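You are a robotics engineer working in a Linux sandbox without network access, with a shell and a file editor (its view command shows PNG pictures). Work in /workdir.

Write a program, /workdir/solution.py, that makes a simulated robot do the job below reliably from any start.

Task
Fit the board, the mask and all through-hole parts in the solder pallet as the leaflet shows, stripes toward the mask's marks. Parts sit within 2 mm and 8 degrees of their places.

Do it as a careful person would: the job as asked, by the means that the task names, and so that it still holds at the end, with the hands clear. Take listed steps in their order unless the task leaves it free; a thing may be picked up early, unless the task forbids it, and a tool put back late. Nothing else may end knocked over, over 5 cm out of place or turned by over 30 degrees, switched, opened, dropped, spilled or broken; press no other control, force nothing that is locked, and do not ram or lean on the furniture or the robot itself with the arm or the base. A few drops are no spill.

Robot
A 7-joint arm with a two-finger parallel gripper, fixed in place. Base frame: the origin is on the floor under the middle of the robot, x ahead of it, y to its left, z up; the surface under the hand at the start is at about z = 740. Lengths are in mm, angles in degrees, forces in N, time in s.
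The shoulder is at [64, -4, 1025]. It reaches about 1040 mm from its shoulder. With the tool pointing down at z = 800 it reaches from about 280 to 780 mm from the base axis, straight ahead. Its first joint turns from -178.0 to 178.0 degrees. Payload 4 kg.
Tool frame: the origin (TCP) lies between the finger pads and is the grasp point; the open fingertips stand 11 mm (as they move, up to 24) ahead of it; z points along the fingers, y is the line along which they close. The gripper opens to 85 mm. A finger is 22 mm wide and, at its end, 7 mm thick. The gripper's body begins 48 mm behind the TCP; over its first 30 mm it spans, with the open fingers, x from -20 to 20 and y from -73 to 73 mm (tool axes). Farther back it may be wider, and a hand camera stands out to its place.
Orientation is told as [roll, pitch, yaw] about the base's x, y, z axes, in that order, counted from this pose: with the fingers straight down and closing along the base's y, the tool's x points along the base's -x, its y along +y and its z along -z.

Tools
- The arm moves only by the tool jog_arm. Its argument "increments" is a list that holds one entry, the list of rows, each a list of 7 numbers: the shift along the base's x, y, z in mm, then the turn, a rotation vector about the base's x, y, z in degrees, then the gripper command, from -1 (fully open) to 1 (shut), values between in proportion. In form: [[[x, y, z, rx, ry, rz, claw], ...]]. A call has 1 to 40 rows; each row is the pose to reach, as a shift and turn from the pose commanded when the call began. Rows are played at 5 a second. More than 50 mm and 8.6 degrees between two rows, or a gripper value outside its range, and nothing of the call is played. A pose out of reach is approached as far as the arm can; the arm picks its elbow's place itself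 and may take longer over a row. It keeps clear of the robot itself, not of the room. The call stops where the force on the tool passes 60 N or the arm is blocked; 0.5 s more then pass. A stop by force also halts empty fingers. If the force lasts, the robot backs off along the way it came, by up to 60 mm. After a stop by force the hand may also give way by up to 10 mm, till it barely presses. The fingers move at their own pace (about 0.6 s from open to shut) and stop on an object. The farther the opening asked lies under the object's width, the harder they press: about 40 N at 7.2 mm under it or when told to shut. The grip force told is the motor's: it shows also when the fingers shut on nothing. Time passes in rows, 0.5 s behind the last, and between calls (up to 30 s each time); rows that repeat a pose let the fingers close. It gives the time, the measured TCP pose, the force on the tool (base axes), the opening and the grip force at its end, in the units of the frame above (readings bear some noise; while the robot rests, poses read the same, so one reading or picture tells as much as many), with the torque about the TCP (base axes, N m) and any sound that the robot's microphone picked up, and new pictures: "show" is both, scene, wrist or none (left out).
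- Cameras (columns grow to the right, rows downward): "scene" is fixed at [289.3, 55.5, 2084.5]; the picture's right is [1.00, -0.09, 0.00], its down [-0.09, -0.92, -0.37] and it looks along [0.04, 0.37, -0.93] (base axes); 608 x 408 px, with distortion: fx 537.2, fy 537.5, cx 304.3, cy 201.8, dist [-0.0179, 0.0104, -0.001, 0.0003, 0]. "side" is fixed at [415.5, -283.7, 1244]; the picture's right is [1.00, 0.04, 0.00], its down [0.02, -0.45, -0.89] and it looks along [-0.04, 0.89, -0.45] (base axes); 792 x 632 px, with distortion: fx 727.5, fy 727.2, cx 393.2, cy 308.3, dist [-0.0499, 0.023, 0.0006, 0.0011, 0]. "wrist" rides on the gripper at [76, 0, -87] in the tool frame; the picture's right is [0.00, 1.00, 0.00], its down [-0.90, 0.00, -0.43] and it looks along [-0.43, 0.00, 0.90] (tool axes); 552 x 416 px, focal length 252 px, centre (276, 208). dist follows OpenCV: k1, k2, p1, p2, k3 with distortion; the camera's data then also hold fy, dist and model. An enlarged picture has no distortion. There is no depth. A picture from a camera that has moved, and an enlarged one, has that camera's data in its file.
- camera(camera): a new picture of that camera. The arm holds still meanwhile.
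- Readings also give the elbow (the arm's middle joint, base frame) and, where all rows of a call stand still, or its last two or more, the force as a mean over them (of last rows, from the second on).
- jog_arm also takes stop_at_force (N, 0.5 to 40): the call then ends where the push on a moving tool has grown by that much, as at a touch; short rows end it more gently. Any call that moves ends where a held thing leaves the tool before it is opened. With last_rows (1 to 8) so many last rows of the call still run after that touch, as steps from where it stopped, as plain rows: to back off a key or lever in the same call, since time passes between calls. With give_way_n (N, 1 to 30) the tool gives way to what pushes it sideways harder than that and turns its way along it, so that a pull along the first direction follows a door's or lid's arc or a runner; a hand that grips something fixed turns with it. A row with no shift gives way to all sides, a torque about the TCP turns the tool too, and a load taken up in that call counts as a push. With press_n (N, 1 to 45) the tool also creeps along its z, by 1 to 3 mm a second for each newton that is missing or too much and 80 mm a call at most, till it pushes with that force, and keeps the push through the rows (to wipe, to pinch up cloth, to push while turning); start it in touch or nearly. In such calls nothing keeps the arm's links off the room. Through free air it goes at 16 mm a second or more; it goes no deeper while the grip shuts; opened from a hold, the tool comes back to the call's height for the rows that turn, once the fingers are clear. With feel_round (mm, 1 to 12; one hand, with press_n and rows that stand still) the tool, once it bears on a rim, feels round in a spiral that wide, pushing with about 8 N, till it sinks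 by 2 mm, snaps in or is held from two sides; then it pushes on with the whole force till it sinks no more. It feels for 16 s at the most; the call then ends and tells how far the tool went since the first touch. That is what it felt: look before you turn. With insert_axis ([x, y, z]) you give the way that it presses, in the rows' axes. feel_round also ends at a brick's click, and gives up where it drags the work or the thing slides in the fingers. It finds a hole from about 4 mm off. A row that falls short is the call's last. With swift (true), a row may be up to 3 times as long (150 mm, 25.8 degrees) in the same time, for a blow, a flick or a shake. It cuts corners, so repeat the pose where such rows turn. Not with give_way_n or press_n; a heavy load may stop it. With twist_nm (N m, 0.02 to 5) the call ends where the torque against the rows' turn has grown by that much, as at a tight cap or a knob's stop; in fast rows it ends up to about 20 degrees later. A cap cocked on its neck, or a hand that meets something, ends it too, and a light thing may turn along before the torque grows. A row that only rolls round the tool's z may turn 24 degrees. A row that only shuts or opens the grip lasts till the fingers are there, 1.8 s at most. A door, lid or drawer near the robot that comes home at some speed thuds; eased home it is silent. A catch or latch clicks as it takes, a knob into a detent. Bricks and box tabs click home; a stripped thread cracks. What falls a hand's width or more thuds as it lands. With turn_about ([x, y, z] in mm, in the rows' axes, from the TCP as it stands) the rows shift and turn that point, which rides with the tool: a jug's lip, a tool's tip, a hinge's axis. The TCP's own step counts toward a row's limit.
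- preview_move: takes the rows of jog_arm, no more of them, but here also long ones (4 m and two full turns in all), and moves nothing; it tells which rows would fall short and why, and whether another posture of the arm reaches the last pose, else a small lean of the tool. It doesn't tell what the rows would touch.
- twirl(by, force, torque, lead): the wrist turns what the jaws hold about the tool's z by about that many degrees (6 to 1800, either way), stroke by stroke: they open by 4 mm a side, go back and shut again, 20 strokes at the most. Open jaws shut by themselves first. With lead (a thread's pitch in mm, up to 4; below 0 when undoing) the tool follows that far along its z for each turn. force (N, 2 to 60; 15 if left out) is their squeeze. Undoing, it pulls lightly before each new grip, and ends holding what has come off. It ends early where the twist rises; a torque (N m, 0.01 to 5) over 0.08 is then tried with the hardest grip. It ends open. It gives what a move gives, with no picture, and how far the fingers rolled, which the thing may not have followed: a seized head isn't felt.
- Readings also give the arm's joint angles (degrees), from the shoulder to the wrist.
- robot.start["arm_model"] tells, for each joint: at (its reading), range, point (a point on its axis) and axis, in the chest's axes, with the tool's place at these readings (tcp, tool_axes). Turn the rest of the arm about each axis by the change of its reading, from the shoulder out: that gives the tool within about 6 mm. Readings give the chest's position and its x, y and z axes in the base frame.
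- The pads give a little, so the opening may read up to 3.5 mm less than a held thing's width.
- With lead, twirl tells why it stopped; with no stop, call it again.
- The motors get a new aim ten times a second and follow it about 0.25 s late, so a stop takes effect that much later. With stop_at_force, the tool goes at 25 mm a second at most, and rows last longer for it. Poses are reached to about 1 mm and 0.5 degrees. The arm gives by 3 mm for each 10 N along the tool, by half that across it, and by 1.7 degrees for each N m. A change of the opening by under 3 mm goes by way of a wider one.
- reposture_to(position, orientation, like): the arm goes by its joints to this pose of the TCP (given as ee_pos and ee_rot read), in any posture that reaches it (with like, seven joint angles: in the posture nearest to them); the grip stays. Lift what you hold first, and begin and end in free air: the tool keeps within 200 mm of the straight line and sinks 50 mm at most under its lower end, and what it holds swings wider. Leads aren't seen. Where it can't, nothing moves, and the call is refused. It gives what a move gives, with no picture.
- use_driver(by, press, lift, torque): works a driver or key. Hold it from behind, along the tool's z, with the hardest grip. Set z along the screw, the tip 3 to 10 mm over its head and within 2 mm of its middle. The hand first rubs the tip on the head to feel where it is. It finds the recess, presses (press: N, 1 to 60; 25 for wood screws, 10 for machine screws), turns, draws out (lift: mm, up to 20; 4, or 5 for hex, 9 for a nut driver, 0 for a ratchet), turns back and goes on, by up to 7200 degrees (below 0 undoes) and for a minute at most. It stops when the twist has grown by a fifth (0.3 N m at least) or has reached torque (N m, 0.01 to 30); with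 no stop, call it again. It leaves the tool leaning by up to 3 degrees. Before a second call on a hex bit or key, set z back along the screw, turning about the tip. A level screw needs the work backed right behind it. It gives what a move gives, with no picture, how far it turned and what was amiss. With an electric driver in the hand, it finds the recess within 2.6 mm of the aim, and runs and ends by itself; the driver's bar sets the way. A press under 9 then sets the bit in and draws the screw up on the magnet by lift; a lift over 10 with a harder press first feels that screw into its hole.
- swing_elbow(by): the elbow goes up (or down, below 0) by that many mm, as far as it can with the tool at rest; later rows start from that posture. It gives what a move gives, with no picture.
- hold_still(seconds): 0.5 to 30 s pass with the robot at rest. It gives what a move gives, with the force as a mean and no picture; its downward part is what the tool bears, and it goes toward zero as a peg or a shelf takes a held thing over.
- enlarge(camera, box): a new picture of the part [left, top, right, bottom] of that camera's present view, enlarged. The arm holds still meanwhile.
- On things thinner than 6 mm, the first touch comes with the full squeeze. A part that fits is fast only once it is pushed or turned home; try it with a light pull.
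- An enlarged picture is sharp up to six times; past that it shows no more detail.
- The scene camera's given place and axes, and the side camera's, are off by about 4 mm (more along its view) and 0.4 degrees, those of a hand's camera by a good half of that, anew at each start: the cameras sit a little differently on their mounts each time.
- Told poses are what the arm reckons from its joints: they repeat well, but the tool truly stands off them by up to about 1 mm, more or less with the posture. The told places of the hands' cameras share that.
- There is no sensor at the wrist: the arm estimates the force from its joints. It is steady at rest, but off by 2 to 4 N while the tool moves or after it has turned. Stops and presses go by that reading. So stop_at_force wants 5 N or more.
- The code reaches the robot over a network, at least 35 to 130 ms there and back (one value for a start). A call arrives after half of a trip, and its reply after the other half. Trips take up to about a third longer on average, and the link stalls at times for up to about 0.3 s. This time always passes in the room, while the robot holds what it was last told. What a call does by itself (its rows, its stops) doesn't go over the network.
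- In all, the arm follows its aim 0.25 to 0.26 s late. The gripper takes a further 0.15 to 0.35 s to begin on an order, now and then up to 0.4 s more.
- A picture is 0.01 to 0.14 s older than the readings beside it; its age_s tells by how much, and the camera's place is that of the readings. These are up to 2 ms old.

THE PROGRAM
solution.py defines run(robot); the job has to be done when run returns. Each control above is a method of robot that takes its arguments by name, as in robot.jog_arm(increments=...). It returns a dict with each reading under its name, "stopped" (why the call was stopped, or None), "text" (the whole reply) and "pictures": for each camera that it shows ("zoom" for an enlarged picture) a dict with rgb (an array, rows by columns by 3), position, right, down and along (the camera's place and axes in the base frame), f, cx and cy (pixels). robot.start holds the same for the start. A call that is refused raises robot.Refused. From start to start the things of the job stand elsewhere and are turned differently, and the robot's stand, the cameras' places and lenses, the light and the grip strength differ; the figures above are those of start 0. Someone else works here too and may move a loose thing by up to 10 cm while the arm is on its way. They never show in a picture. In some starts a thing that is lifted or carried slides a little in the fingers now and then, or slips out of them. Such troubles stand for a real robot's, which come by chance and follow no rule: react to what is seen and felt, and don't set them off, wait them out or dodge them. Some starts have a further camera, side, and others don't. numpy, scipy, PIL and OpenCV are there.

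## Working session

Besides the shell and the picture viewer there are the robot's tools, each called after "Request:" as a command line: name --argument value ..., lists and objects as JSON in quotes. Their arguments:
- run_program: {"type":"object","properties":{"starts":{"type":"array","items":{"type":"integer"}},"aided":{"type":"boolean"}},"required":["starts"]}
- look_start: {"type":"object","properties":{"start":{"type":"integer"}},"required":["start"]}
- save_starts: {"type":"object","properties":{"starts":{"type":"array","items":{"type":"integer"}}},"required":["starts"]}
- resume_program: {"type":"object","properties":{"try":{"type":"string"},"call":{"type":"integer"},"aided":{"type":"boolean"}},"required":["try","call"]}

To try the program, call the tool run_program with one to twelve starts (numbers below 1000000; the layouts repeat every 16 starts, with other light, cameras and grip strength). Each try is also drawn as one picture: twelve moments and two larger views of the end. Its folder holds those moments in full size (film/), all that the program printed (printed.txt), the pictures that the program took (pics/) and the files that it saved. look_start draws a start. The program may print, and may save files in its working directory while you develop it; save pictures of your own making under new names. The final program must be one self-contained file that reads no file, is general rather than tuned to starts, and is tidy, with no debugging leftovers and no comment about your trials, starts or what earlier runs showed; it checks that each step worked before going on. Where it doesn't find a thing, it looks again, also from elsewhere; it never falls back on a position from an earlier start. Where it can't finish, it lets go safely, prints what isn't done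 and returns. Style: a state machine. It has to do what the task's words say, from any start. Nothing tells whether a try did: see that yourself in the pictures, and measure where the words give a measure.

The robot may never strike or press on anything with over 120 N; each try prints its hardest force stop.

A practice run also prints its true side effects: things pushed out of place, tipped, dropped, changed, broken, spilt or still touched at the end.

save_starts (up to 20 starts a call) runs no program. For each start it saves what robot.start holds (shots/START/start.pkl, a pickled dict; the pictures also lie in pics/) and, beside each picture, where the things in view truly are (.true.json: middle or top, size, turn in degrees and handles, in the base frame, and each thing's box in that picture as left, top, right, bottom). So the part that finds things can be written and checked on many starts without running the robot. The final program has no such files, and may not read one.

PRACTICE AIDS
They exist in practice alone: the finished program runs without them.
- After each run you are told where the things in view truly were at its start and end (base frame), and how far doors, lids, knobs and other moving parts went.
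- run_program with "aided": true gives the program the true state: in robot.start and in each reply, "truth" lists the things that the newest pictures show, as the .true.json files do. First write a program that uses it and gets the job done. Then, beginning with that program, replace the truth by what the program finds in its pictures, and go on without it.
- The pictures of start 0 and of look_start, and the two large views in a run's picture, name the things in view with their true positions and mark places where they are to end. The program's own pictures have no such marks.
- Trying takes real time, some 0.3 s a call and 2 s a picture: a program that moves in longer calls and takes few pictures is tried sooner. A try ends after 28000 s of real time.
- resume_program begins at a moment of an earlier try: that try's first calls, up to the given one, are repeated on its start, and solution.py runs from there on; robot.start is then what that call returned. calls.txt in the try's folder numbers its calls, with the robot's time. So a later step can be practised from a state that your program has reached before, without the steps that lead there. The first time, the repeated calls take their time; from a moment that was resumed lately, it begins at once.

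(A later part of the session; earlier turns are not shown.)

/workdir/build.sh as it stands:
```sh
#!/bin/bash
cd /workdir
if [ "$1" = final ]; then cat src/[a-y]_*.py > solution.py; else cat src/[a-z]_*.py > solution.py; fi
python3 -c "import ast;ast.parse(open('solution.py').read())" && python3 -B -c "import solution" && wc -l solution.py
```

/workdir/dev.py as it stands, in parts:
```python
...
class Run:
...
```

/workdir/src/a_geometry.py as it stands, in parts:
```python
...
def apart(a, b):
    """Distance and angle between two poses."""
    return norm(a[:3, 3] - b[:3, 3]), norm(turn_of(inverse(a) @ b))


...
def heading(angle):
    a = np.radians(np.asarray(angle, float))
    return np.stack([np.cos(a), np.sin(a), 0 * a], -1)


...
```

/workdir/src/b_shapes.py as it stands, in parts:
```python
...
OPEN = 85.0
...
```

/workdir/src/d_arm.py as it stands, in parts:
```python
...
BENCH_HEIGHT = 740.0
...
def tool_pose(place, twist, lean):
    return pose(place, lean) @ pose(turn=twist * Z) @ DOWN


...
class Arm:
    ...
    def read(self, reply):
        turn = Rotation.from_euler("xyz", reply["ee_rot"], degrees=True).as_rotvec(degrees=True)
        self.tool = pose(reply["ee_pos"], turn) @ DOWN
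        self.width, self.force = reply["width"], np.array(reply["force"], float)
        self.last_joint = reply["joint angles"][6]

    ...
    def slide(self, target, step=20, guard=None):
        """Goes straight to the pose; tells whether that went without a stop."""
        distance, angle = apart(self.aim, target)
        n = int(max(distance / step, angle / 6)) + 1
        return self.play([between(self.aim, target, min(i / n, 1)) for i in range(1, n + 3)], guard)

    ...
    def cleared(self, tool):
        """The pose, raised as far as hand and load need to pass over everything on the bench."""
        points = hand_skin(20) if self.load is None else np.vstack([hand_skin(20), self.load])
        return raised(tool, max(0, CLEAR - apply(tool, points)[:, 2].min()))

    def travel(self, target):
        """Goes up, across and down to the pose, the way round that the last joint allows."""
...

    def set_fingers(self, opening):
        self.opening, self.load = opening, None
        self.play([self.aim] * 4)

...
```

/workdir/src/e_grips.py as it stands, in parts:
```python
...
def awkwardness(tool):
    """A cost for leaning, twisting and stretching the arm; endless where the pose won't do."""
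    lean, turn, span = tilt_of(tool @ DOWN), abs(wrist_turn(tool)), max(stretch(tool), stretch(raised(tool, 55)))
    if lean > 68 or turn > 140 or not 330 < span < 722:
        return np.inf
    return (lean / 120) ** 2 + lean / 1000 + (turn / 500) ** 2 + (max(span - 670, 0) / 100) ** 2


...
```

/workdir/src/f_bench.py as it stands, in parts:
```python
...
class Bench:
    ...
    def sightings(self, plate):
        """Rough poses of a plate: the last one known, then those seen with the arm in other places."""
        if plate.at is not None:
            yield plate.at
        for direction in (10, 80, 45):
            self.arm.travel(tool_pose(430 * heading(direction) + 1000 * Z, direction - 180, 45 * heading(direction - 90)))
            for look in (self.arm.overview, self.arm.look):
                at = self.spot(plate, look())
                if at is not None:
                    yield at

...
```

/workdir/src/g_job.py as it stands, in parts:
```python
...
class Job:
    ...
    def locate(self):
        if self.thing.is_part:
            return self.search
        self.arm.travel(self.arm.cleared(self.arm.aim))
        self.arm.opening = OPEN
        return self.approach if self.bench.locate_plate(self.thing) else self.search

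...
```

```bash
cd /workdir && tail -22 runs/007_start1/log.txt | cut -c1-260; python3 -c "
from dev import *
r=Run(7); print(r.rec[-1][2]['text']); print([np.round(x[2]['joint angles']).astype(int).tolist() for x in r.rec if 'joint angles' in x[2]])"
```

```text
 15      stripe_turned pallet = [354.48 647.97 744.21] [  0.28   0.27 -49.48]  
 15      mount_error pallet = ([-3.64 -2.25  4.27] [ 0.05 -0.02  0.11], [357.64 651.31 740.27] [  0.     0.   -49.66], 0.39)  
 15    calibrate = True  2.3s
 16       jog 16 [ 136.3 -329.8  -27.3   -8.3  -22.    60.2   -1. ]  -> [463.1, 317.0, 865.6] [-6.8, 18.9, -163.0] F [4.1, 1.1, 4.4] w 85.2 j7 11 t 37.5  
 17      match_plate tray = ([534.57 355.61 740.  ] [  0.   0. -67.], 0.76)  
 17      match_plate tray = ([533.85 357.47 740.  ] [  0.   0. -69.], 0.74)  
 17      fit tray = ([533.45 356.75 740.6 ] [  0.15   0.25 -68.99], 0.94) d [ 0.53 -0.64  0.6 ] [0.15 0.25 0.01] 
 17      stripe_turned tray = [533.45 356.75 740.6 ] [  0.15   0.25 -68.99]  
 17      match_plate tray = ([530.89 354.04 740.  ] [  0.   0. 108.], 0.53)  
 17      match_plate tray = ([532.08 356.61 740.  ] [  0.   0. 110.], 0.51)  
 17      fit tray = ([533.45 356.75 740.59] [ -0.15  -0.25 111.01], 0.94) d [0.18 0.07 0.59] [-0.15 -0.25  0.26] 
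 17      stripe_turned tray = [533.45 356.75 740.59] [ -0.15  -0.25 111.01]  
 17      fit tray = ([533.48 356.97 740.7 ] [  0.     0.   -68.95], 0.94) d [-0.2   0.11  0.11] [0.   0.   0.04] 
 17    locate_plate tray = True  0.8s
 17 == CHOOSE None t 37.5
 17 == LOCATE 0 board t 37.5
 18       jog 4 [ 0.  0.  0. -0. -0.  0. -1.]  -> [463.2, 316.9, 865.6] [-6.8, 18.9, -163.0] F [3.8, 0.2, 3.5] w 85.2 j7 11 t 39.7  
 19       jog 13 [ -39.7 -242.   134.6    0.4  -26.7  -10.4   -1. ]  -> [423.3, 75.1, 1000.7] [0.4, 44.6, -169.8] F [2.8, -0.3, 6.1] w 85.2 j7 75 t 46.1  
 20      match_plate board = ([ 31.32 748.65 740.  ] [  0.   0. -40.], 0.80)  
 21       jog 22 [-394.4  578.8 -127.3   -4.5   32.    42.1   -1. ]  -> [394.8, 116.5, 992.0] [1.5, 41.3, -166.5] F [3.7, 0.4, 3.4] w 85.2 j7 48 t 48.0  
 21   !! None {'out of reach, approached as far as the arm can': "row 5 (row 5: the arm would meet the robot's body; short by 26.0 mm and 2.0 degrees)"}
 21 == GIVE_UP 0 board t 48.0
t: 48.0
ee_pos: [394.8, 116.5, 992.0]
ee_rot: [1.5, 41.3, -166.5]
force: [3.7, 0.4, 3.4]
torque: [-0.09, 0.74, -0.04]
width: 85.2
grip_force: 0.0
joint angles: [153.9, 17.2, 144.8, 144.5, -51.4, 12.3, 48.5]
elbow: [-46.9, 71.9, 1425.9]
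out of reach, approached as far as the arm can: row 5 (row 5: the arm would meet the robot's body; short by 26.0 mm and 2.0 degrees)
joints allow a turn about the tool's z of: [0.0, -180.0]
chest position: [0.0, -0.1, 1024.8]
chest axes: [[1.0, 0.0, 0.0], [0.0, 1.0, 0.0], [0.0, 0.0, 1.0]]
[[66, 18, 0, 87, 0, 75, 114], [81, 40, 24, 85, -24, 42, 9], [82, 44, 26, 84, -29, 38, -3], [74, 54, 22, 51, -20, 73, 10], [63, 54, 0, 50, -1, 66, 113], [62, 54, 0, 50, -1, 66, 113], [60, 37, -2, 108, -25, 1, 74], [75, 37, 10, 108, -70, 4, 20], [87, 61, 57, 51, -51, 77, -90], [58, 30, 27, 111, -34, 25, 11], [58, 30, 27, 111, -34, 25, 11], [176, 11, 173, 144, -72, 6, 75], [154, 17, 145, 144, -51, 12, 48]]
```

```bash
cd /workdir && python3 - <<'E'
s=open('src/f_bench.py').read()
s=s.replace('''        for direction in (10, 80, 45):
            self.arm.travel(tool_pose(430 * heading(direction) + 1000 * Z, direction - 180, 45 * heading(direction - 90)))
''','''        for direction in (None, 15, 80, 50):
            if direction is not None:
                self.arm.park(direction)
''')
open('src/f_bench.py','w').write(s)
s=open('src/d_arm.py').read()
s=s.replace('''    def set_fingers(''','''    def park(self, direction):
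        """Draws the hand back from the bench; its camera then looks over the bench."""
        self.travel(tool_pose(470 * heading(direction) + (BENCH_HEIGHT + 260) * Z, direction - 50, (0, 0, 0)))

    def set_fingers(''')
open('src/d_arm.py','w').write(s)
s=open('src/e_grips.py').read()
s=s.replace("330 < span","390 < span")
open('src/e_grips.py','w').write(s)
s=open('src/g_job.py').read()
s=s.replace("        self.arm.travel(self.arm.cleared(self.arm.aim))\n        self.arm.opening = OPEN\n","        self.arm.withdraw()\n")
open('src/g_job.py','w').write(s)
s=open('src/d_arm.py').read()
s=s.replace('''    def park(''','''    def withdraw(self):
        """Lifts the empty hand over everything; the fingers then open wide with the next move."""
        if apart(self.cleared(self.aim), self.aim)[0] > 3:
            self.slide(self.cleared(self.aim), 8)
        self.opening = OPEN

    def park(''')
open('src/d_arm.py','w').write(s)
E
./build.sh
```

```text
1430 solution.py
```

Request:
run_program --starts '[1]' --aided true

```text
start 1: the program ran to its end; ended at 359 s after 204 calls; force stops 0; side effects: psu film is still touched; picture: runs/008_start1/film.png
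truly, at the start (base frame, mm): black solder pallet middle [357.0, 650.0, 751.0], turned -50.0 degrees; green power board middle [33.0, 735.0, 754.0], turned -43.0 degrees; beige placing mask middle [167.0, 874.0, 754.0], turned -40.0 degrees; blue transformer middle [572.0, 454.0, 762.0], turned -69.0 degrees; large black capacitor middle [521.0, 435.0, 765.0], turned -69.0 degrees; large black capacitor middle [541.0, 384.0, 765.0], turned -69.0 degrees; large black capacitor middle [560.0, 334.0, 765.0], turned -69.0 degrees; purple capacitor middle [615.0, 342.0, 761.0], turned -69.0 degrees; purple capacitor middle [630.0, 303.0, 761.0], turned -69.0 degrees; upright ring choke middle [596.0, 391.0, 764.0], turned -69.0 degrees; yellow film capacitor middle [579.0, 285.0, 758.0], turned -69.0 degrees; yellow film capacitor middle [540.0, 270.0, 758.0], turned -69.0 degrees; black power relay middle [482.0, 420.0, 758.0], turned -69.0 degrees; black power relay middle [501.0, 369.0, 758.0], turned -69.0 degrees; black power relay middle [521.0, 319.0, 758.0], turned -69.0 degrees; grey screw terminal middle [445.0, 405.0, 757.0], turned -69.0 degrees
truly, at the end (base frame, mm): black solder pallet middle [357.0, 650.0, 751.0], turned -50.0 degrees; green power board middle [357.0, 650.0, 764.0], turned -50.0 degrees; beige placing mask middle [357.0, 650.0, 766.0], turned -50.0 degrees; blue transformer middle [343.0, 741.0, 765.0], turned -50.0 degrees; large black capacitor middle [379.0, 698.0, 768.0], turned -50.0 degrees; large black capacitor middle [410.0, 663.0, 768.0], turned -49.0 degrees; large black capacitor middle [439.0, 628.0, 768.0], turned -50.0 degrees; purple capacitor middle [398.0, 615.0, 764.0], turned -50.0 degrees; purple capacitor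 middle [421.0, 589.0, 764.0], turned -49.0 degrees; upright ring choke middle [312.0, 717.0, 767.0], turned -49.0 degrees; yellow film capacitor middle [282.0, 696.0, 805.0], turned -50.0 degrees; yellow film capacitor middle [540.0, 270.0, 758.0], turned -69.0 degrees; black power relay middle [482.0, 420.0, 758.0], turned -69.0 degrees; black power relay middle [501.0, 369.0, 758.0], turned -69.0 degrees; black power relay middle [521.0, 319.0, 758.0], turned -69.0 degrees; grey screw terminal middle [445.0, 405.0, 757.0], turned -69.0 degrees
Not fitted: film capacitor, film capacitor, relay, relay, relay, screw terminal, screw terminal, screw terminal
4 appro grasp carry align inser carry align inser carry align inser relea verif
7 appro grasp carry align inser carry align inser relea verif
9 appro grasp carry align inser give_
calls 204 t 359.0 real 333 cpu 18
```

```bash
cd /workdir && cat > lg.sh <<'E'
#!/bin/bash
# lg.sh run from to [grep -v pattern]
awk -v a=$2 -v b=$3 '$1>=a && $1<=b' /workdir/runs/$(printf %03d $1)_*/log.txt | grep -Ev "${4:-match_plate|stripe_turned|  fit |CHOOSE}" | tr -s ' ' | cut -c1-230
E
chmod +x lg.sh; grep -E "in_hand|height_left|sits|!!|RELEASE" runs/008_start1/log.txt | sed 's/= \[.*slid/slid/' | tr -s ' ' | cut -c1-150; ./lg.sh 8 185 204
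```

```text
 30 in_hand board slid [0.25 0.66 0.67] [-0.06 0.03 0.16] 
 33 height_left = -0.07 
 33 == RELEASE 0 board t 67.2
 48 in_hand mask slid [-0.57 -0.1 0.31] [0.14 0.31 0.07] 
 51 height_left = -0.17 
 51 == RELEASE 1 mask t 104.8
 66 in_hand transformer slid [-0.84 0.43 1.24] [-0. 0.58 0.2 ] 
 69 height_left = -0.18 
 69 == RELEASE 2 transformer t 135.1
 73 sits transformer = True 
 82 in_hand large capacitor slid [-0.01 0.63 0.01] [ 0. -0.04 -0.06] 
 85 height_left = 1.40 
 85 == RELEASE 3 large capacitor t 162.0
 89 sits large capacitor = True 
 98 in_hand large capacitor slid [-0.71 -0.03 1.16] [ 0.02 -0.71 0.17] 
101 height_left = 4.27 
105 in_hand large capacitor slid [-0.07 0.04 -0.05] [-0.03 0.14 0.11] 
108 height_left = 4.54 
112 in_hand large capacitor slid [-0.04 -0.31 -0.04] [-0.06 0.2 0.02] 
115 height_left = -0.30 
115 == RELEASE 4 large capacitor t 211.1
119 sits large capacitor = True 
128 in_hand large capacitor slid [-0.01 0.51 0. ] [ 0. -0.05 -0.1 ] 
131 height_left = 1.20 
131 == RELEASE 5 large capacitor t 238.3
135 sits large capacitor = True 
145 in_hand purple capacitor slid [ 0. -0.05 0.01] [ 0.05 -0.04 -0.51] 
148 height_left = 0.88 
148 == RELEASE 6 purple capacitor t 266.1
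152 sits purple capacitor = True 
162 in_hand purple capacitor slid [-1.58 -0.05 1.7 ] [-0.04 0.92 -0.1 ] 
165 height_left = 3.66 
169 in_hand purple capacitor slid [ 0.42 -0.24 0.02] [-0.03 -0.26 -0.02] 
172 height_left = -0.91 
172 == RELEASE 7 purple capacitor t 305.1
176 sits purple capacitor = True 
186 in_hand ring choke slid [-0.01 0.13 -0.01] [ 0. 0.01 -0.01] 
189 height_left = 0.84 
189 == RELEASE 8 ring choke t 333.4
193 sits ring choke = True 
203 in_hand film capacitor slid [-0.52 0.55 -3.96] [-0.01 37.19 0.03] 
204 !! None {'out of reach, approached as far as the arm can': 'row 3 (row 3: joint 4 at its end (1 is at the shoulder); short by 3.0 mm and 3.0 degre
186 in_hand ring choke = [311.78 717.76 800.17] [ -0.08 0. -49.61] slid [-0.01 0.13 -0.01] [ 0. 0.01 -0.01] 
186 track_pallet ring choke = True 
186 == INSERT 8 ring choke t 326.4
187 jog 4 [-0.3 0.2 -0.1 0. -0. -0. 1. ] -> [309.3, 715.6, 837.3] [0.1, 19.8, -139.6] F [-2.2, 0.4, -0.9] w 29.1 j7 -33 t 328.1 
188 jog 9 [ -0.1 0. -32.7 0. -0. 0. 1. ] 14 -> [309.0, 715.7, 804.3] [0.1, 19.8, -139.6] F [0.9, 0.6, 0.2] w 29.1 j7 -34 t 330.5 
189 jog 11 [ 0. 0. -17. 0. -0. 0. 1.] 18 -> [309.2, 715.7, 790.2] [0.0, 19.9, -139.6] F [0.0, -0.8, 5.7] w 29.1 j7 -34 t 333.4 
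189 height_left = 0.84 
189 == RELEASE 8 ring choke t 333.4
190 jog 3 [0.2 0. 2.8 0.1 0. 0. 1. ] -> [309.2, 715.7, 790.2] [0.1, 19.8, -139.6] F [1.0, 1.1, 2.1] w 29.1 j7 -34 t 334.5 
191 jog 4 [ 0. 0. 0. -0. 0. 0. 0.2] -> [309.2, 715.7, 790.2] [0.1, 19.8, -139.6] F [1.6, 1.1, 0.3] w 32.8 j7 -34 t 336.3 
192 jog 7 [ 0. 0. 32.4 -0. 0. -0. 0.2] -> [309.0, 715.4, 823.0] [0.1, 19.8, -139.6] F [-0.6, 1.3, 0.3] w 32.8 j7 -33 t 338.3 
192 == VERIFY 8 ring choke t 338.3
193 track_pallet = True 
193 sits ring choke = True 
193 == APPROACH 9 film capacitor t 338.3
193 choose_grip film capacitor = Grip [ 0. -0.41 35.84] [ 0. 10. -90.] 26 38 
194 jog 20 [ 269.7 -428.2 -0.7 -5.1 8.6 -19.4 0.1] -> [579.0, 287.2, 822.3] [-0.2, 10.1, -159.1] F [-1.4, 1.6, -1.3] w 37.6 j7 -1 t 343.1 
195 confirm film capacitor = True 
195 == GRASP 9 film capacitor t 343.1
196 jog 10 [ 0.5 -1.2 -36.3 -0. 0. -0.1 0.1] 14 -> [579.8, 286.2, 785.4] [-0.2, 10.1, -159.1] F [0.2, -1.3, 0.1] w 37.6 j7 0 t 345.8 
197 confirm film capacitor = True 
198 jog 4 [ 0. 0. 0. -0. 0. -0. 1.] -> [579.8, 286.3, 785.6] [-0.2, 10.1, -159.1] F [0.3, -1.2, 0.3] w 26.0 j7 0 t 347.7 
198 == CARRY 9 film capacitor t 347.7
199 jog 5 [ 0. 0. 8. -0. 0. -0. 1.] -> [579.4, 285.9, 793.5] [-0.2, 10.1, -159.1] F [0.3, 0.2, 1.3] w 26.0 j7 0 t 349.2 
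200 jog 22 [-242.9 339.2 41.9 0.2 0.1 15.8 1. ] -> [335.6, 625.3, 834.7] [-0.2, 10.3, -143.5] F [1.3, -0.7, 1.8] w 26.0 j7 -28 t 354.2 
201 jog 10 [-52.7 73.7 -0. 0.1 -0.1 3.4 1. ] -> [283.6, 699.3, 835.2] [-0.3, 10.2, -140.0] F [0.7, -0.5, 1.4] w 26.0 j7 -32 t 356.8 
201 == ALIGN 9 film capacitor t 356.8
203 in_hand film capacitor = [287.99 702.16 805.4 ] [ 37.28 -0.05 -49.85] slid [-0.52 0.55 -3.96] [-0.01 37.19 0.03] 
203 track_pallet film capacitor = True 
203 == INSERT 9 film capacitor t 356.8
204 jog 11 [ 10.4 9.4 -8.8 -24. 28.5 0.2 1. ] -> [285.6, 699.5, 832.7] [-0.5, 1.7, -140.1] F [1.7, -1.3, 2.9] w 26.0 j7 -32 t 359.0 
204 !! None {'out of reach, approached as far as the arm can': 'row 3 (row 3: joint 4 at its end (1 is at the shoulder); short by 3.0 mm and 3.0 degrees)'}
204 == GIVE_UP 9 film capacitor t 359.0
```

```bash
cd /workdir && ls && wc -l src/* && cat src/a_geometry.py src/b_shapes.py
```

```text
base.py
build.sh
dev.py
lg.sh
m1.py
m2.py
m3.py
m4.py
m5.py
m6.py
meas.py
mont.py
mp.py
pics
runs
sh.py
shots
solution.py
src
start0
t1.py
t2.py
t3.py
t4.py
t5.py
t6.py
t7.py
t8.py
tune.py
v
  101 src/a_geometry.py
  347 src/b_shapes.py
  255 src/c_vision.py
  170 src/d_arm.py
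   97 src/e_grips.py
  196 src/f_bench.py
  179 src/g_job.py
   85 src/z_dev.py
 1430 total
"""Fits the power board, its placing mask and the through-hole parts in the solder pallet.

Lengths are in mm and angles in degrees. A pose is a 4 x 4 matrix. A thing's own frame has its
origin in the middle of its underside, x along its length and z up.
"""
from dataclasses import dataclass
from functools import lru_cache
from itertools import product

import cv2
import numpy as np
from scipy.optimize import least_squares
from scipy.spatial.transform import Rotation

# ---------------------------------------------------------------- poses

X, Y, Z = np.eye(3)


def pose(shift=(0, 0, 0), turn=(0, 0, 0)):
    m = np.eye(4)
    m[:3, :3] = cv2.Rodrigues(np.radians(np.asarray(turn, float)))[0]
    m[:3, 3] = shift
    return m


def inverse(m):
    return np.linalg.inv(m)


def apply(m, points):
    return np.asarray(points, float) @ m[:3, :3].T + m[:3, 3]


def turn_of(m):
    return Rotation.from_matrix(m[:3, :3]).as_rotvec(degrees=True)


def yaw_of(m):
    return np.degrees(np.arctan2(m[1, 0] - m[0, 1], m[0, 0] + m[1, 1]))


def tilt_of(m):
    return np.degrees(np.arccos(np.clip(m[2, 2], -1, 1)))


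def levelled(m, z=None):
    return pose((m[0, 3], m[1, 3], m[2, 3] if z is None else z), yaw_of(m) * Z)


def raised(m, by):
    return pose(by * Z) @ m


def turned(m, turn, about):
    """The pose turned about a point; both are told in the frame that the pose is told in."""
    return pose(about, turn) @ pose(-np.asarray(about)) @ m


def between(a, b, part):
    return pose(part * (b - a)[:3, 3]) @ a @ pose(turn=part * turn_of(inverse(a) @ b))


def apart(a, b):
    """Distance and angle between two poses."""
    return norm(a[:3, 3] - b[:3, 3]), norm(turn_of(inverse(a) @ b))


def wrapped(angle, period=360):
    return (angle + period / 2) % period - period / 2


def norm(v):
    return np.linalg.norm(v, axis=-1)


def unit(v):
    return v / np.maximum(norm(v), 1e-9)[..., None]


def dot(a, b):
    return (a * b).sum(-1)


def heading(angle):
    a = np.radians(np.asarray(angle, float))
    return np.stack([np.cos(a), np.sin(a), 0 * a], -1)


def bearing(v):
    return np.degrees(np.arctan2(v[1], v[0]))


def spread(half, step):
    n = int(round(half / step))
    return np.arange(-n, n + 1) * float(step)


def lattice(*axes):
    return np.stack(np.meshgrid(*axes, indexing="ij"), -1).reshape(-1, len(axes))


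# ---------------------------------------------------------------- what the things look like

BENCH, WHITE, BLACK, SLATE = (105, 140, 180), (228, 226, 224), (38, 38, 40), (72, 72, 76)
GREEN, BEIGE, YELLOW, RED = (60, 145, 105), (222, 188, 122), (222, 186, 45), (232, 90, 60)
BLUE, PURPLE, GREY, COPPER = (52, 105, 165), (92, 48, 118), (135, 137, 140), (115, 78, 35)
METAL = (175, 175, 175)


class Shape:
    """A thing's edges, coloured surface spots and solids, in its own frame.

    An edge sample holds: point, tangent, the direction midway between its two faces' normals,
    half the angle between these, the radius of its rounding, and its weight as a crease.
    """

    def __init__(self, size, colour, step):
        self.size, self.colour = np.array(size, float), colour
        self.middle = self.size[2] / 2 * Z
        self.step = step
        self.edges = np.zeros((0, 12))
        self.spots = np.zeros((0, 9))
        self.solids = []
        self.plan = []
        self.handle = None
        self.closings = (0, 180)
        self.pins = np.zeros((0, 3))
        self.stripe = None
        self.round = False

    def add_edges(self, points, tangents, outward, half, radius, crease):
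        n = len(points)
        columns = [np.broadcast_to(v, (n, 3)) for v in (points, tangents, outward)]
        rest = np.tile([np.radians(half), radius, crease], (n, 1))
        self.edges = np.vstack([self.edges, np.hstack(columns + [rest])])

    def add_spots(self, points, normals, colour):
        columns = [np.broadcast_to(v, (len(points), 3)) for v in (points, normals, colour)]
        self.spots = np.vstack([self.spots, np.hstack(columns)])

    def line(self, a, b, outward, half=0, radius=0, crease=1):
        a, b = np.array(a, float), np.array(b, float)
        n = max(1, int(round(norm(b - a) / self.step)))
        points = a + (b - a) * ((np.arange(n) + 0.75) / (n + 0.5))[:, None]
        self.add_edges(points, unit(b - a), unit(outward), half, radius, crease)

    def circle(self, x, y, z, r, slope=90, half=0, radius=0, crease=1):
        n = max(8, int(2 * np.pi * r / self.step))
        out = heading(np.arange(n) * 360 / n)
        outward = out * np.cos(np.radians(slope)) + Z * np.sin(np.radians(slope))
        self.add_edges((x, y, z) + r * out, np.cross(Z, out), outward, half, radius, crease)

    def frame(self, x, y, z, length, width, slope=90, half=0, crease=1):
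        for out in (X, Y, -X, -Y):
            middle = (x, y, z) + out * (length / 2, width / 2, 0)
            along = np.cross(Z, out) * (length / 2, width / 2, 0)
            outward = out * np.cos(np.radians(slope)) + Z * np.sin(np.radians(slope))
            self.line(middle - along, middle + along, outward, half, 0, crease)

    def patch(self, middle, size):
        counts = np.maximum(1, np.round(np.array(size) / (2 * self.step))).astype(int)
        return middle + lattice(*[((np.arange(n) + 1) / (n + 1) - 0.5) * s
                                  for n, s in zip(counts, size)])

    def erase(self, x, y, z, length, width):
        inside = abs(self.spots[:, :3] - (x, y, z)) < (length / 2 + 1, width / 2 + 1, 1)
        self.spots = self.spots[~inside.all(1)]

    def mark(self, x, y, z, length, width, colour):
        self.frame(x, y, z, length, width)
        self.erase(x, y, z, length, width)
        points = self.patch((x, y, z), (length, width, 0))
        self.add_spots(points, Z, colour)
        self.plan.append((x, y, length, width, False, colour))
        return points, colour

    def block(self, x, y, z, size, colour, radius=0, crease=0.4, feet=True):
        half = np.array(size) / 2
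        middle = np.array([x, y, z + half[2]])
        for i, j, k in ((0, 1, 2), (1, 2, 0), (2, 0, 1)):
            along, u, v = np.eye(3)[[i, j, k]]
            for s, t in product((-1, 1), repeat=2):
                out = s * u + t * v
                if feet or out[2] >= 0:
                    at, run = middle + out * (half - radius), along * (half - radius)
                    self.line(at - run, at + run, out, 45, radius, crease)
            for s in (-1, 1):
                self.add_spots(self.patch(middle + s * along * half, (u + v) * size), s * along, colour)
        self.solids.append((middle, half, False))
        self.plan.append((x, y, size[0], size[1], False, colour))
        return self.solids[-1]

    def pinned(self, places):
        self.pins = np.array([(x, y, -PIN) for x, y in places])
        self.closings = range(0, 360, 30 if self.round else 90)
        return self

    def skin(self, step):
        """Points all over the solids and at the pins' ends."""
        points = [self.pins]
        for middle, half, is_round in self.solids:
            cube = lattice(*[np.linspace(-1, 1, min(int(2 * h / step) + 2, 12)) for h in half])
            cube = cube[abs(cube).max(1) == 1]
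            if is_round:
                cube[:, :2] /= np.maximum(norm(cube[:, :2]), 1)[:, None]
            points.append(middle + half * cube)
        return np.vstack(points)

    def top_view(self, pixel, margin=14):
        """The thing on the bench, seen from above: rows run along y, columns along x."""
        cells = 2 * np.ceil((self.size[:2] / 2 + margin) / pixel).astype(int) + 1
        x, y = np.meshgrid(*[(np.arange(3 * n) - (3 * n - 1) / 2) * pixel / 3 for n in cells])
        image = np.empty(x.shape + (3,), np.float32)
        image[:] = BENCH
        for cx, cy, length, width, is_round, colour in self.plan:
            u, v = abs(x - cx) / (length / 2), abs(y - cy) / (width / 2)
            image[(np.hypot(u, v) if is_round else np.maximum(u, v)) < 1] = colour
        return cv2.resize(image, tuple(map(int, cells)), interpolation=cv2.INTER_AREA)

    def distance(self, points):
        """How far these points lie outside the solids (below zero: inside)."""
        nearest = np.full(points.shape[:-1], np.inf)
        for middle, half, is_round in self.solids:
            d = abs(points - middle)
            d = np.stack([norm(d[..., :2]), d[..., 2]], -1) - half[1:] if is_round else d - half
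            nearest = np.minimum(nearest, norm(np.maximum(d, 0)) + np.minimum(d.max(-1), 0))
        return nearest

    def hides(self, points, eye, margin):
        """Which of the points lie behind a solid, grown by the margin, as seen from the eye."""
        hidden = np.zeros(len(points), bool)
        ray = eye - points + 1e-9
        for middle, half, is_round in self.solids:
            start, grown = points - middle, np.maximum(half + margin, 0.05)
            a, b = (-grown - start) / ray, (grown - start) / ray
            enter, leave = np.minimum(a, b).max(1), np.maximum(a, b).min(1)
            if is_round:
                speed = dot(ray[:, :2], ray[:, :2])
                nearest = -dot(start[:, :2], ray[:, :2]) / speed
                miss = norm(start[:, :2] + nearest[:, None] * ray[:, :2])
                chord = np.sqrt(np.maximum(grown[0] ** 2 - miss ** 2, 0) / speed)
                enter, leave = np.maximum(enter, nearest - chord), np.minimum(leave, nearest + chord)
            hidden |= np.maximum(enter, 0) < np.minimum(leave, 1)
        return hidden


PIN = 3.8
PALLET_TOP, BOARD_TOP, MASK_TOP, TRAY_TOP, GUIDES = 10.0, 1.6, 8.0, 9.0, 13.5
HEAT_SINK = (-32, 8)

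# The leaflet's steps 4 to 10: kind of part, its slot in the tray, its window in the mask.
LEAFLET = [
    ("transformer", (-79, 72), (-78, 48)),
    ("large capacitor", (-79, 18), (-22, 48)),
    ("large capacitor", (-25, 18), (24, 48)),
    ("large capacitor", (29, 18), (70, 48)),
    ("purple capacitor", (41, 72), (54, 8)),
    ("purple capacitor", (83, 72), (88, 8)),
    ("ring choke", (-11, 72), (-80, 8)),
    ("film capacitor", (81, 18), (-84, -25)),
    ("film capacitor", (81, -24), (-42, -25)),
    ("relay", (-79, -24), (0, -25)),
    ("relay", (-25, -24), (84, -25)),
    ("relay", (29, -24), (42, -25)),
    ("screw terminal", (-79, -64), (-42, -59)),
    ("screw terminal", (-25, -64), (0, -59)),
    ("screw terminal", (29, -64), (42, -59)),
]


def box_part(size, colour, radius):
    shape = Shape(size, colour, 1.2)
    shape.handle = shape.block(0, 0, 0, size, colour, radius)
    return shape


def transformer():
    shape = box_part((41, 35, 30), BLUE, 1.2)
    shape.stripe = shape.mark(0, 8.1, 30.1, 34.4, 13.3, WHITE)
    return shape.pinned([(-15, -12.5), (15, -12.5), (-10, 12.5), (10, 12.5)])


def relay():
    shape = box_part((29, 15, 22), BLACK, 0.8)
    shape.erase(2, 0, 22, 18, 8)
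    shape.stripe = shape.mark(-11, 0, 22.1, 4.4, 13.3, WHITE)
    return shape.pinned(product((-12, 12), (-4, 4)))


def screw_terminal():
    shape = box_part((23, 13, 20), GREY, 0.8)
    shape.erase(0, 1, 20, 22, 4)
    shape.stripe = shape.mark(0, -4.8, 20.1, 22.6, 2.4, RED)
    front = shape.spots[:, 4] < -0.5
    shape.spots = shape.spots[~(front & (abs(shape.spots[:, 2] - 12) < 5))]
    for x in (-7.5, 0, 7.5):
        shape.circle(x, 1.4, 20.1, 2.5, crease=0.5)
        shape.add_spots([(x, -6.5, 11), (x, -6.5, 13)], -Y, BLACK)
    return shape.pinned([(-7.5, 0), (7.5, 0)])


def capacitor(radius, height, lid, colour, pitch):
    shape = Shape((2 * radius, 2 * radius, height), colour, 1.2)
    shape.round, shape.lid = True, lid
    shape.handle = (shape.middle, shape.size / 2, True)
    shape.solids.append(shape.handle)
    shape.circle(0, 0, height - 1.6, radius - 1.6, 45, 45, 1.6, 0)
    shape.circle(0, 0, 0.8, radius - 0.8, -45, 45, 0.8, 0)
    shape.circle(0, 0, 3.1, radius, 0, crease=0.4)
    shape.circle(0, 0, height, lid)
    for out in (X, Y, -X, -Y):
        shape.line(4 * Z, (height - 2) * Z, out, 45, radius, 0)
    for angle in range(0, 360, 20):
        out, shade = heading(angle), WHITE if abs(angle - 180) < 30 else colour
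        shape.add_spots(radius * out + np.linspace(5, height - 3, 6)[:, None] * Z, out, shade)
        shape.add_spots([(lid + 1.2) * out + height * Z], Z, shade)
        shape.add_spots([0.7 * lid * heading(angle + 7) + height * Z], Z, METAL)
    return shape.pinned([(-pitch / 2, 0), (pitch / 2, 0)])


def ring_choke():
    shape = Shape((30, 18, 33.5), COPPER, 1.2)
    shape.block(0, 0, 0, (30, 18, 8), BLACK, 0.8)
    hub = 19.2 * Z
    out = heading(np.arange(-20, 201, 10))[:, [0, 2, 1]]
    shape.add_edges(hub + 10 * out, np.cross(Y, out), out, 89, 4.5, 0)
    for normal in (out, unit(out + 2 * Y), unit(out - 2 * Y)):
        bare = (abs(out[:, 0]) < 0.3)[:, None]
        shape.add_spots(hub + 10 * out + 4.5 * normal, normal, np.where(bare, (55, 115, 65), COPPER))
    shape.solids += [(hub, np.array(half), False) for half in ((14, 3, 4), (10, 4.5, 10), (4, 3, 14))]
    shape.handle = (15 * Z, np.array([14.4, 5, 7]), False)
    return shape.pinned(product((-10, 10), (-6, 6)))


PARTS = {
    "transformer": transformer(),
    "large capacitor": capacitor(12.5, 36, 9.6, BLACK, 10),
    "purple capacitor": capacitor(9, 28, 6.1, PURPLE, 7.5),
    "ring choke": ring_choke(),
    "film capacitor": box_part((26, 12, 21), YELLOW, 1.0).pinned([(-10, 0), (10, 0)]),
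    "relay": relay(),
    "screw terminal": screw_terminal(),
}


def pallet():
    shape = Shape((270, 190, PALLET_TOP), SLATE, 2.5)
    top = PALLET_TOP
    shape.plan += [(0, 0, 270, 190, False, SLATE), (0, 3, 196, 132, False, BENCH)]
    shape.frame(0, 3, top, 195.8, 131.8, 135, 45, 0.7)
    shape.stripe = shape.mark(-100.2, -89, top, 34.8, 8.4, YELLOW)
    for s, inner in ((-1, 63), (1, 69)):
        shape.line((-120, 95 * s, top), (120, 95 * s, top), s * Y + Z, 45, 0, 0)
        shape.solids.append((np.array([0, s * (95 + inner) / 2, top / 2]),
                             np.array([135, (95 - inner) / 2, top / 2]), False))
        shape.solids.append((np.array([116.5 * s, 0, top / 2]), np.array([18.5, 95, top / 2]), False))
        shape.block(129.2 * s, 0, top, (9.6, 187, 9.2), WHITE, 0.5, 0, feet=False)
        for t in (-1, 1):
            x, y, z = 117.3 * s, 82.3 * t, top + GUIDES
            shape.line((x, 54 * t, z), (x, 75 * t, z), s * X + Z, 45, 0, 0)
            shape.line((88 * s, y, z), (x, y, z), t * Y + Z, 45, 0, 0)
            for cx, cy, length, width in ((113.8, 64.3, 7, 22), (102.6, 78.8, 29.4, 7)):
                shape.plan.append((cx * s, cy * t, length, width, False, WHITE))
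                shape.solids.append((np.array([cx * s, cy * t, top + GUIDES / 2]),
                                     np.array([length, width, GUIDES]) / 2, False))
    return shape


def board():
    shape = Shape((220, 150, BOARD_TOP), GREEN, 2.5)
    shape.block(0, 0, 0, shape.size, GREEN, 0, 0.5, feet=False)
    shape.stripe = shape.mark(-90, -67.5, BOARD_TOP + 0.1, 13, 9, YELLOW)
    for fin in spread(14, 14 / 3):
        for side in (-1, 1):
            for a, b in ((-8, -2.5), (2.5, 8)):
                x = HEAT_SINK[0] + fin + side
                shape.line((x, HEAT_SINK[1] + a, 27.6), (x, HEAT_SINK[1] + b, 27.6), Z + side * X, 45, 0, 0)
    shape.handle = (np.array([*HEAT_SINK, 14.6]), np.array([15, 8, 13]), False)
    shape.solids.append(shape.handle)
    shape.plan.append((*HEAT_SINK, 30, 16, False, METAL))
    return shape


def mask():
    shape = Shape((220, 150, MASK_TOP), BEIGE, 2.5)
    top = MASK_TOP
    shape.block(0, 0, 0, shape.size, BEIGE, 0, 0.5, feet=False)
    shape.plan.append((*HEAT_SINK, 34, 20, False, BENCH))
    for kind, _, (x, y) in LEAFLET:
        part = PARTS[kind]
        length, width = part.size[:2]
        shape.plan.append((x, y, length, width, part.round, BENCH))
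        shape.erase(x, y, top, length + 5, width + 5)
        if part.round:
            shape.circle(x, y, top, length / 2 + 2.3, crease=0.6)
        else:
            shape.frame(x, y, top, length + 4.6, width + 4.6, crease=0.6)
        if part.round or kind == "relay":
            shape.mark(x - length / 2 - 4.6, y, top + 0.1, 3.2, 9.2, WHITE)
        if kind == "screw terminal":
            shape.mark(x, -70.4, top + 0.1, 21, 3, RED)
    shape.handle = shape.block(12, 8, top, (30, 11, 20), BLACK, 1.5, 0, feet=False)
    return shape


def tray():
    shape = Shape((230, 210, TRAY_TOP), WHITE, 2.5)
    shape.block(0, 0, 0, shape.size, WHITE, 0, 0.7, feet=False)
    for kind, (x, y), _ in LEAFLET:
        part = PARTS[kind]
        shape.plan.append((x, y, *part.size[:2] + 4, part.round, (part.spots[:, 6:].mean(0) + WHITE) / 2))
    return shape


PLATES = {"pallet": pallet(), "board": board(), "mask": mask(), "tray": tray()}

# ---------------------------------------------------------------- the hand

OPEN = 85.0
DOWN = np.diag([-1.0, 1, -1, 1])


def fingertip(opening):
    """How far the fingertips stand ahead of the TCP."""
    return np.sqrt(57.15 ** 2 - (opening / 2 - 5.3) ** 2) - 32.6


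@lru_cache(None)
def hand_shape(opening):
    """The gripper with its camera, as boxes in the tool frame."""
    tip, y = fingertip(opening), opening / 2
    boxes = [((-20, -40, -100), (20, 40, -49)), ((-38, -38, -300), (38, 38, -98)),
             ((-54, -22, -124), (-30, 22, -82)), ((66, -16, -120), (104, 16, -88))]
    for s in (-1, 1):
        for half, inner, outer, front, back in ((11, 0, 7, 0, 38), (7.5, 7, 12.3, 6.5, 9), (7.5, 7, 13.4, 9, 40),
                                                (14, 0, 14, 39, 58), (14, 14, 32, 44, 60), (20, -5, 42, 60, 80)):
            boxes.append(((-half, s * (y + inner), tip - back), (half, s * min(y + outer, 76), tip - front)))
        boxes.append(((-14, s * 20, -90), (14, s * 74, -55)))
    shape = Shape((0, 0, 0), BLACK, 1)
    shape.solids = [((a + b) / 2, abs(a - b) / 2, False) for a, b in np.array(boxes, float)]
    return shape



@lru_cache(None)
def hand_skin(opening):
    return hand_shape(opening).skin(3.5)
```

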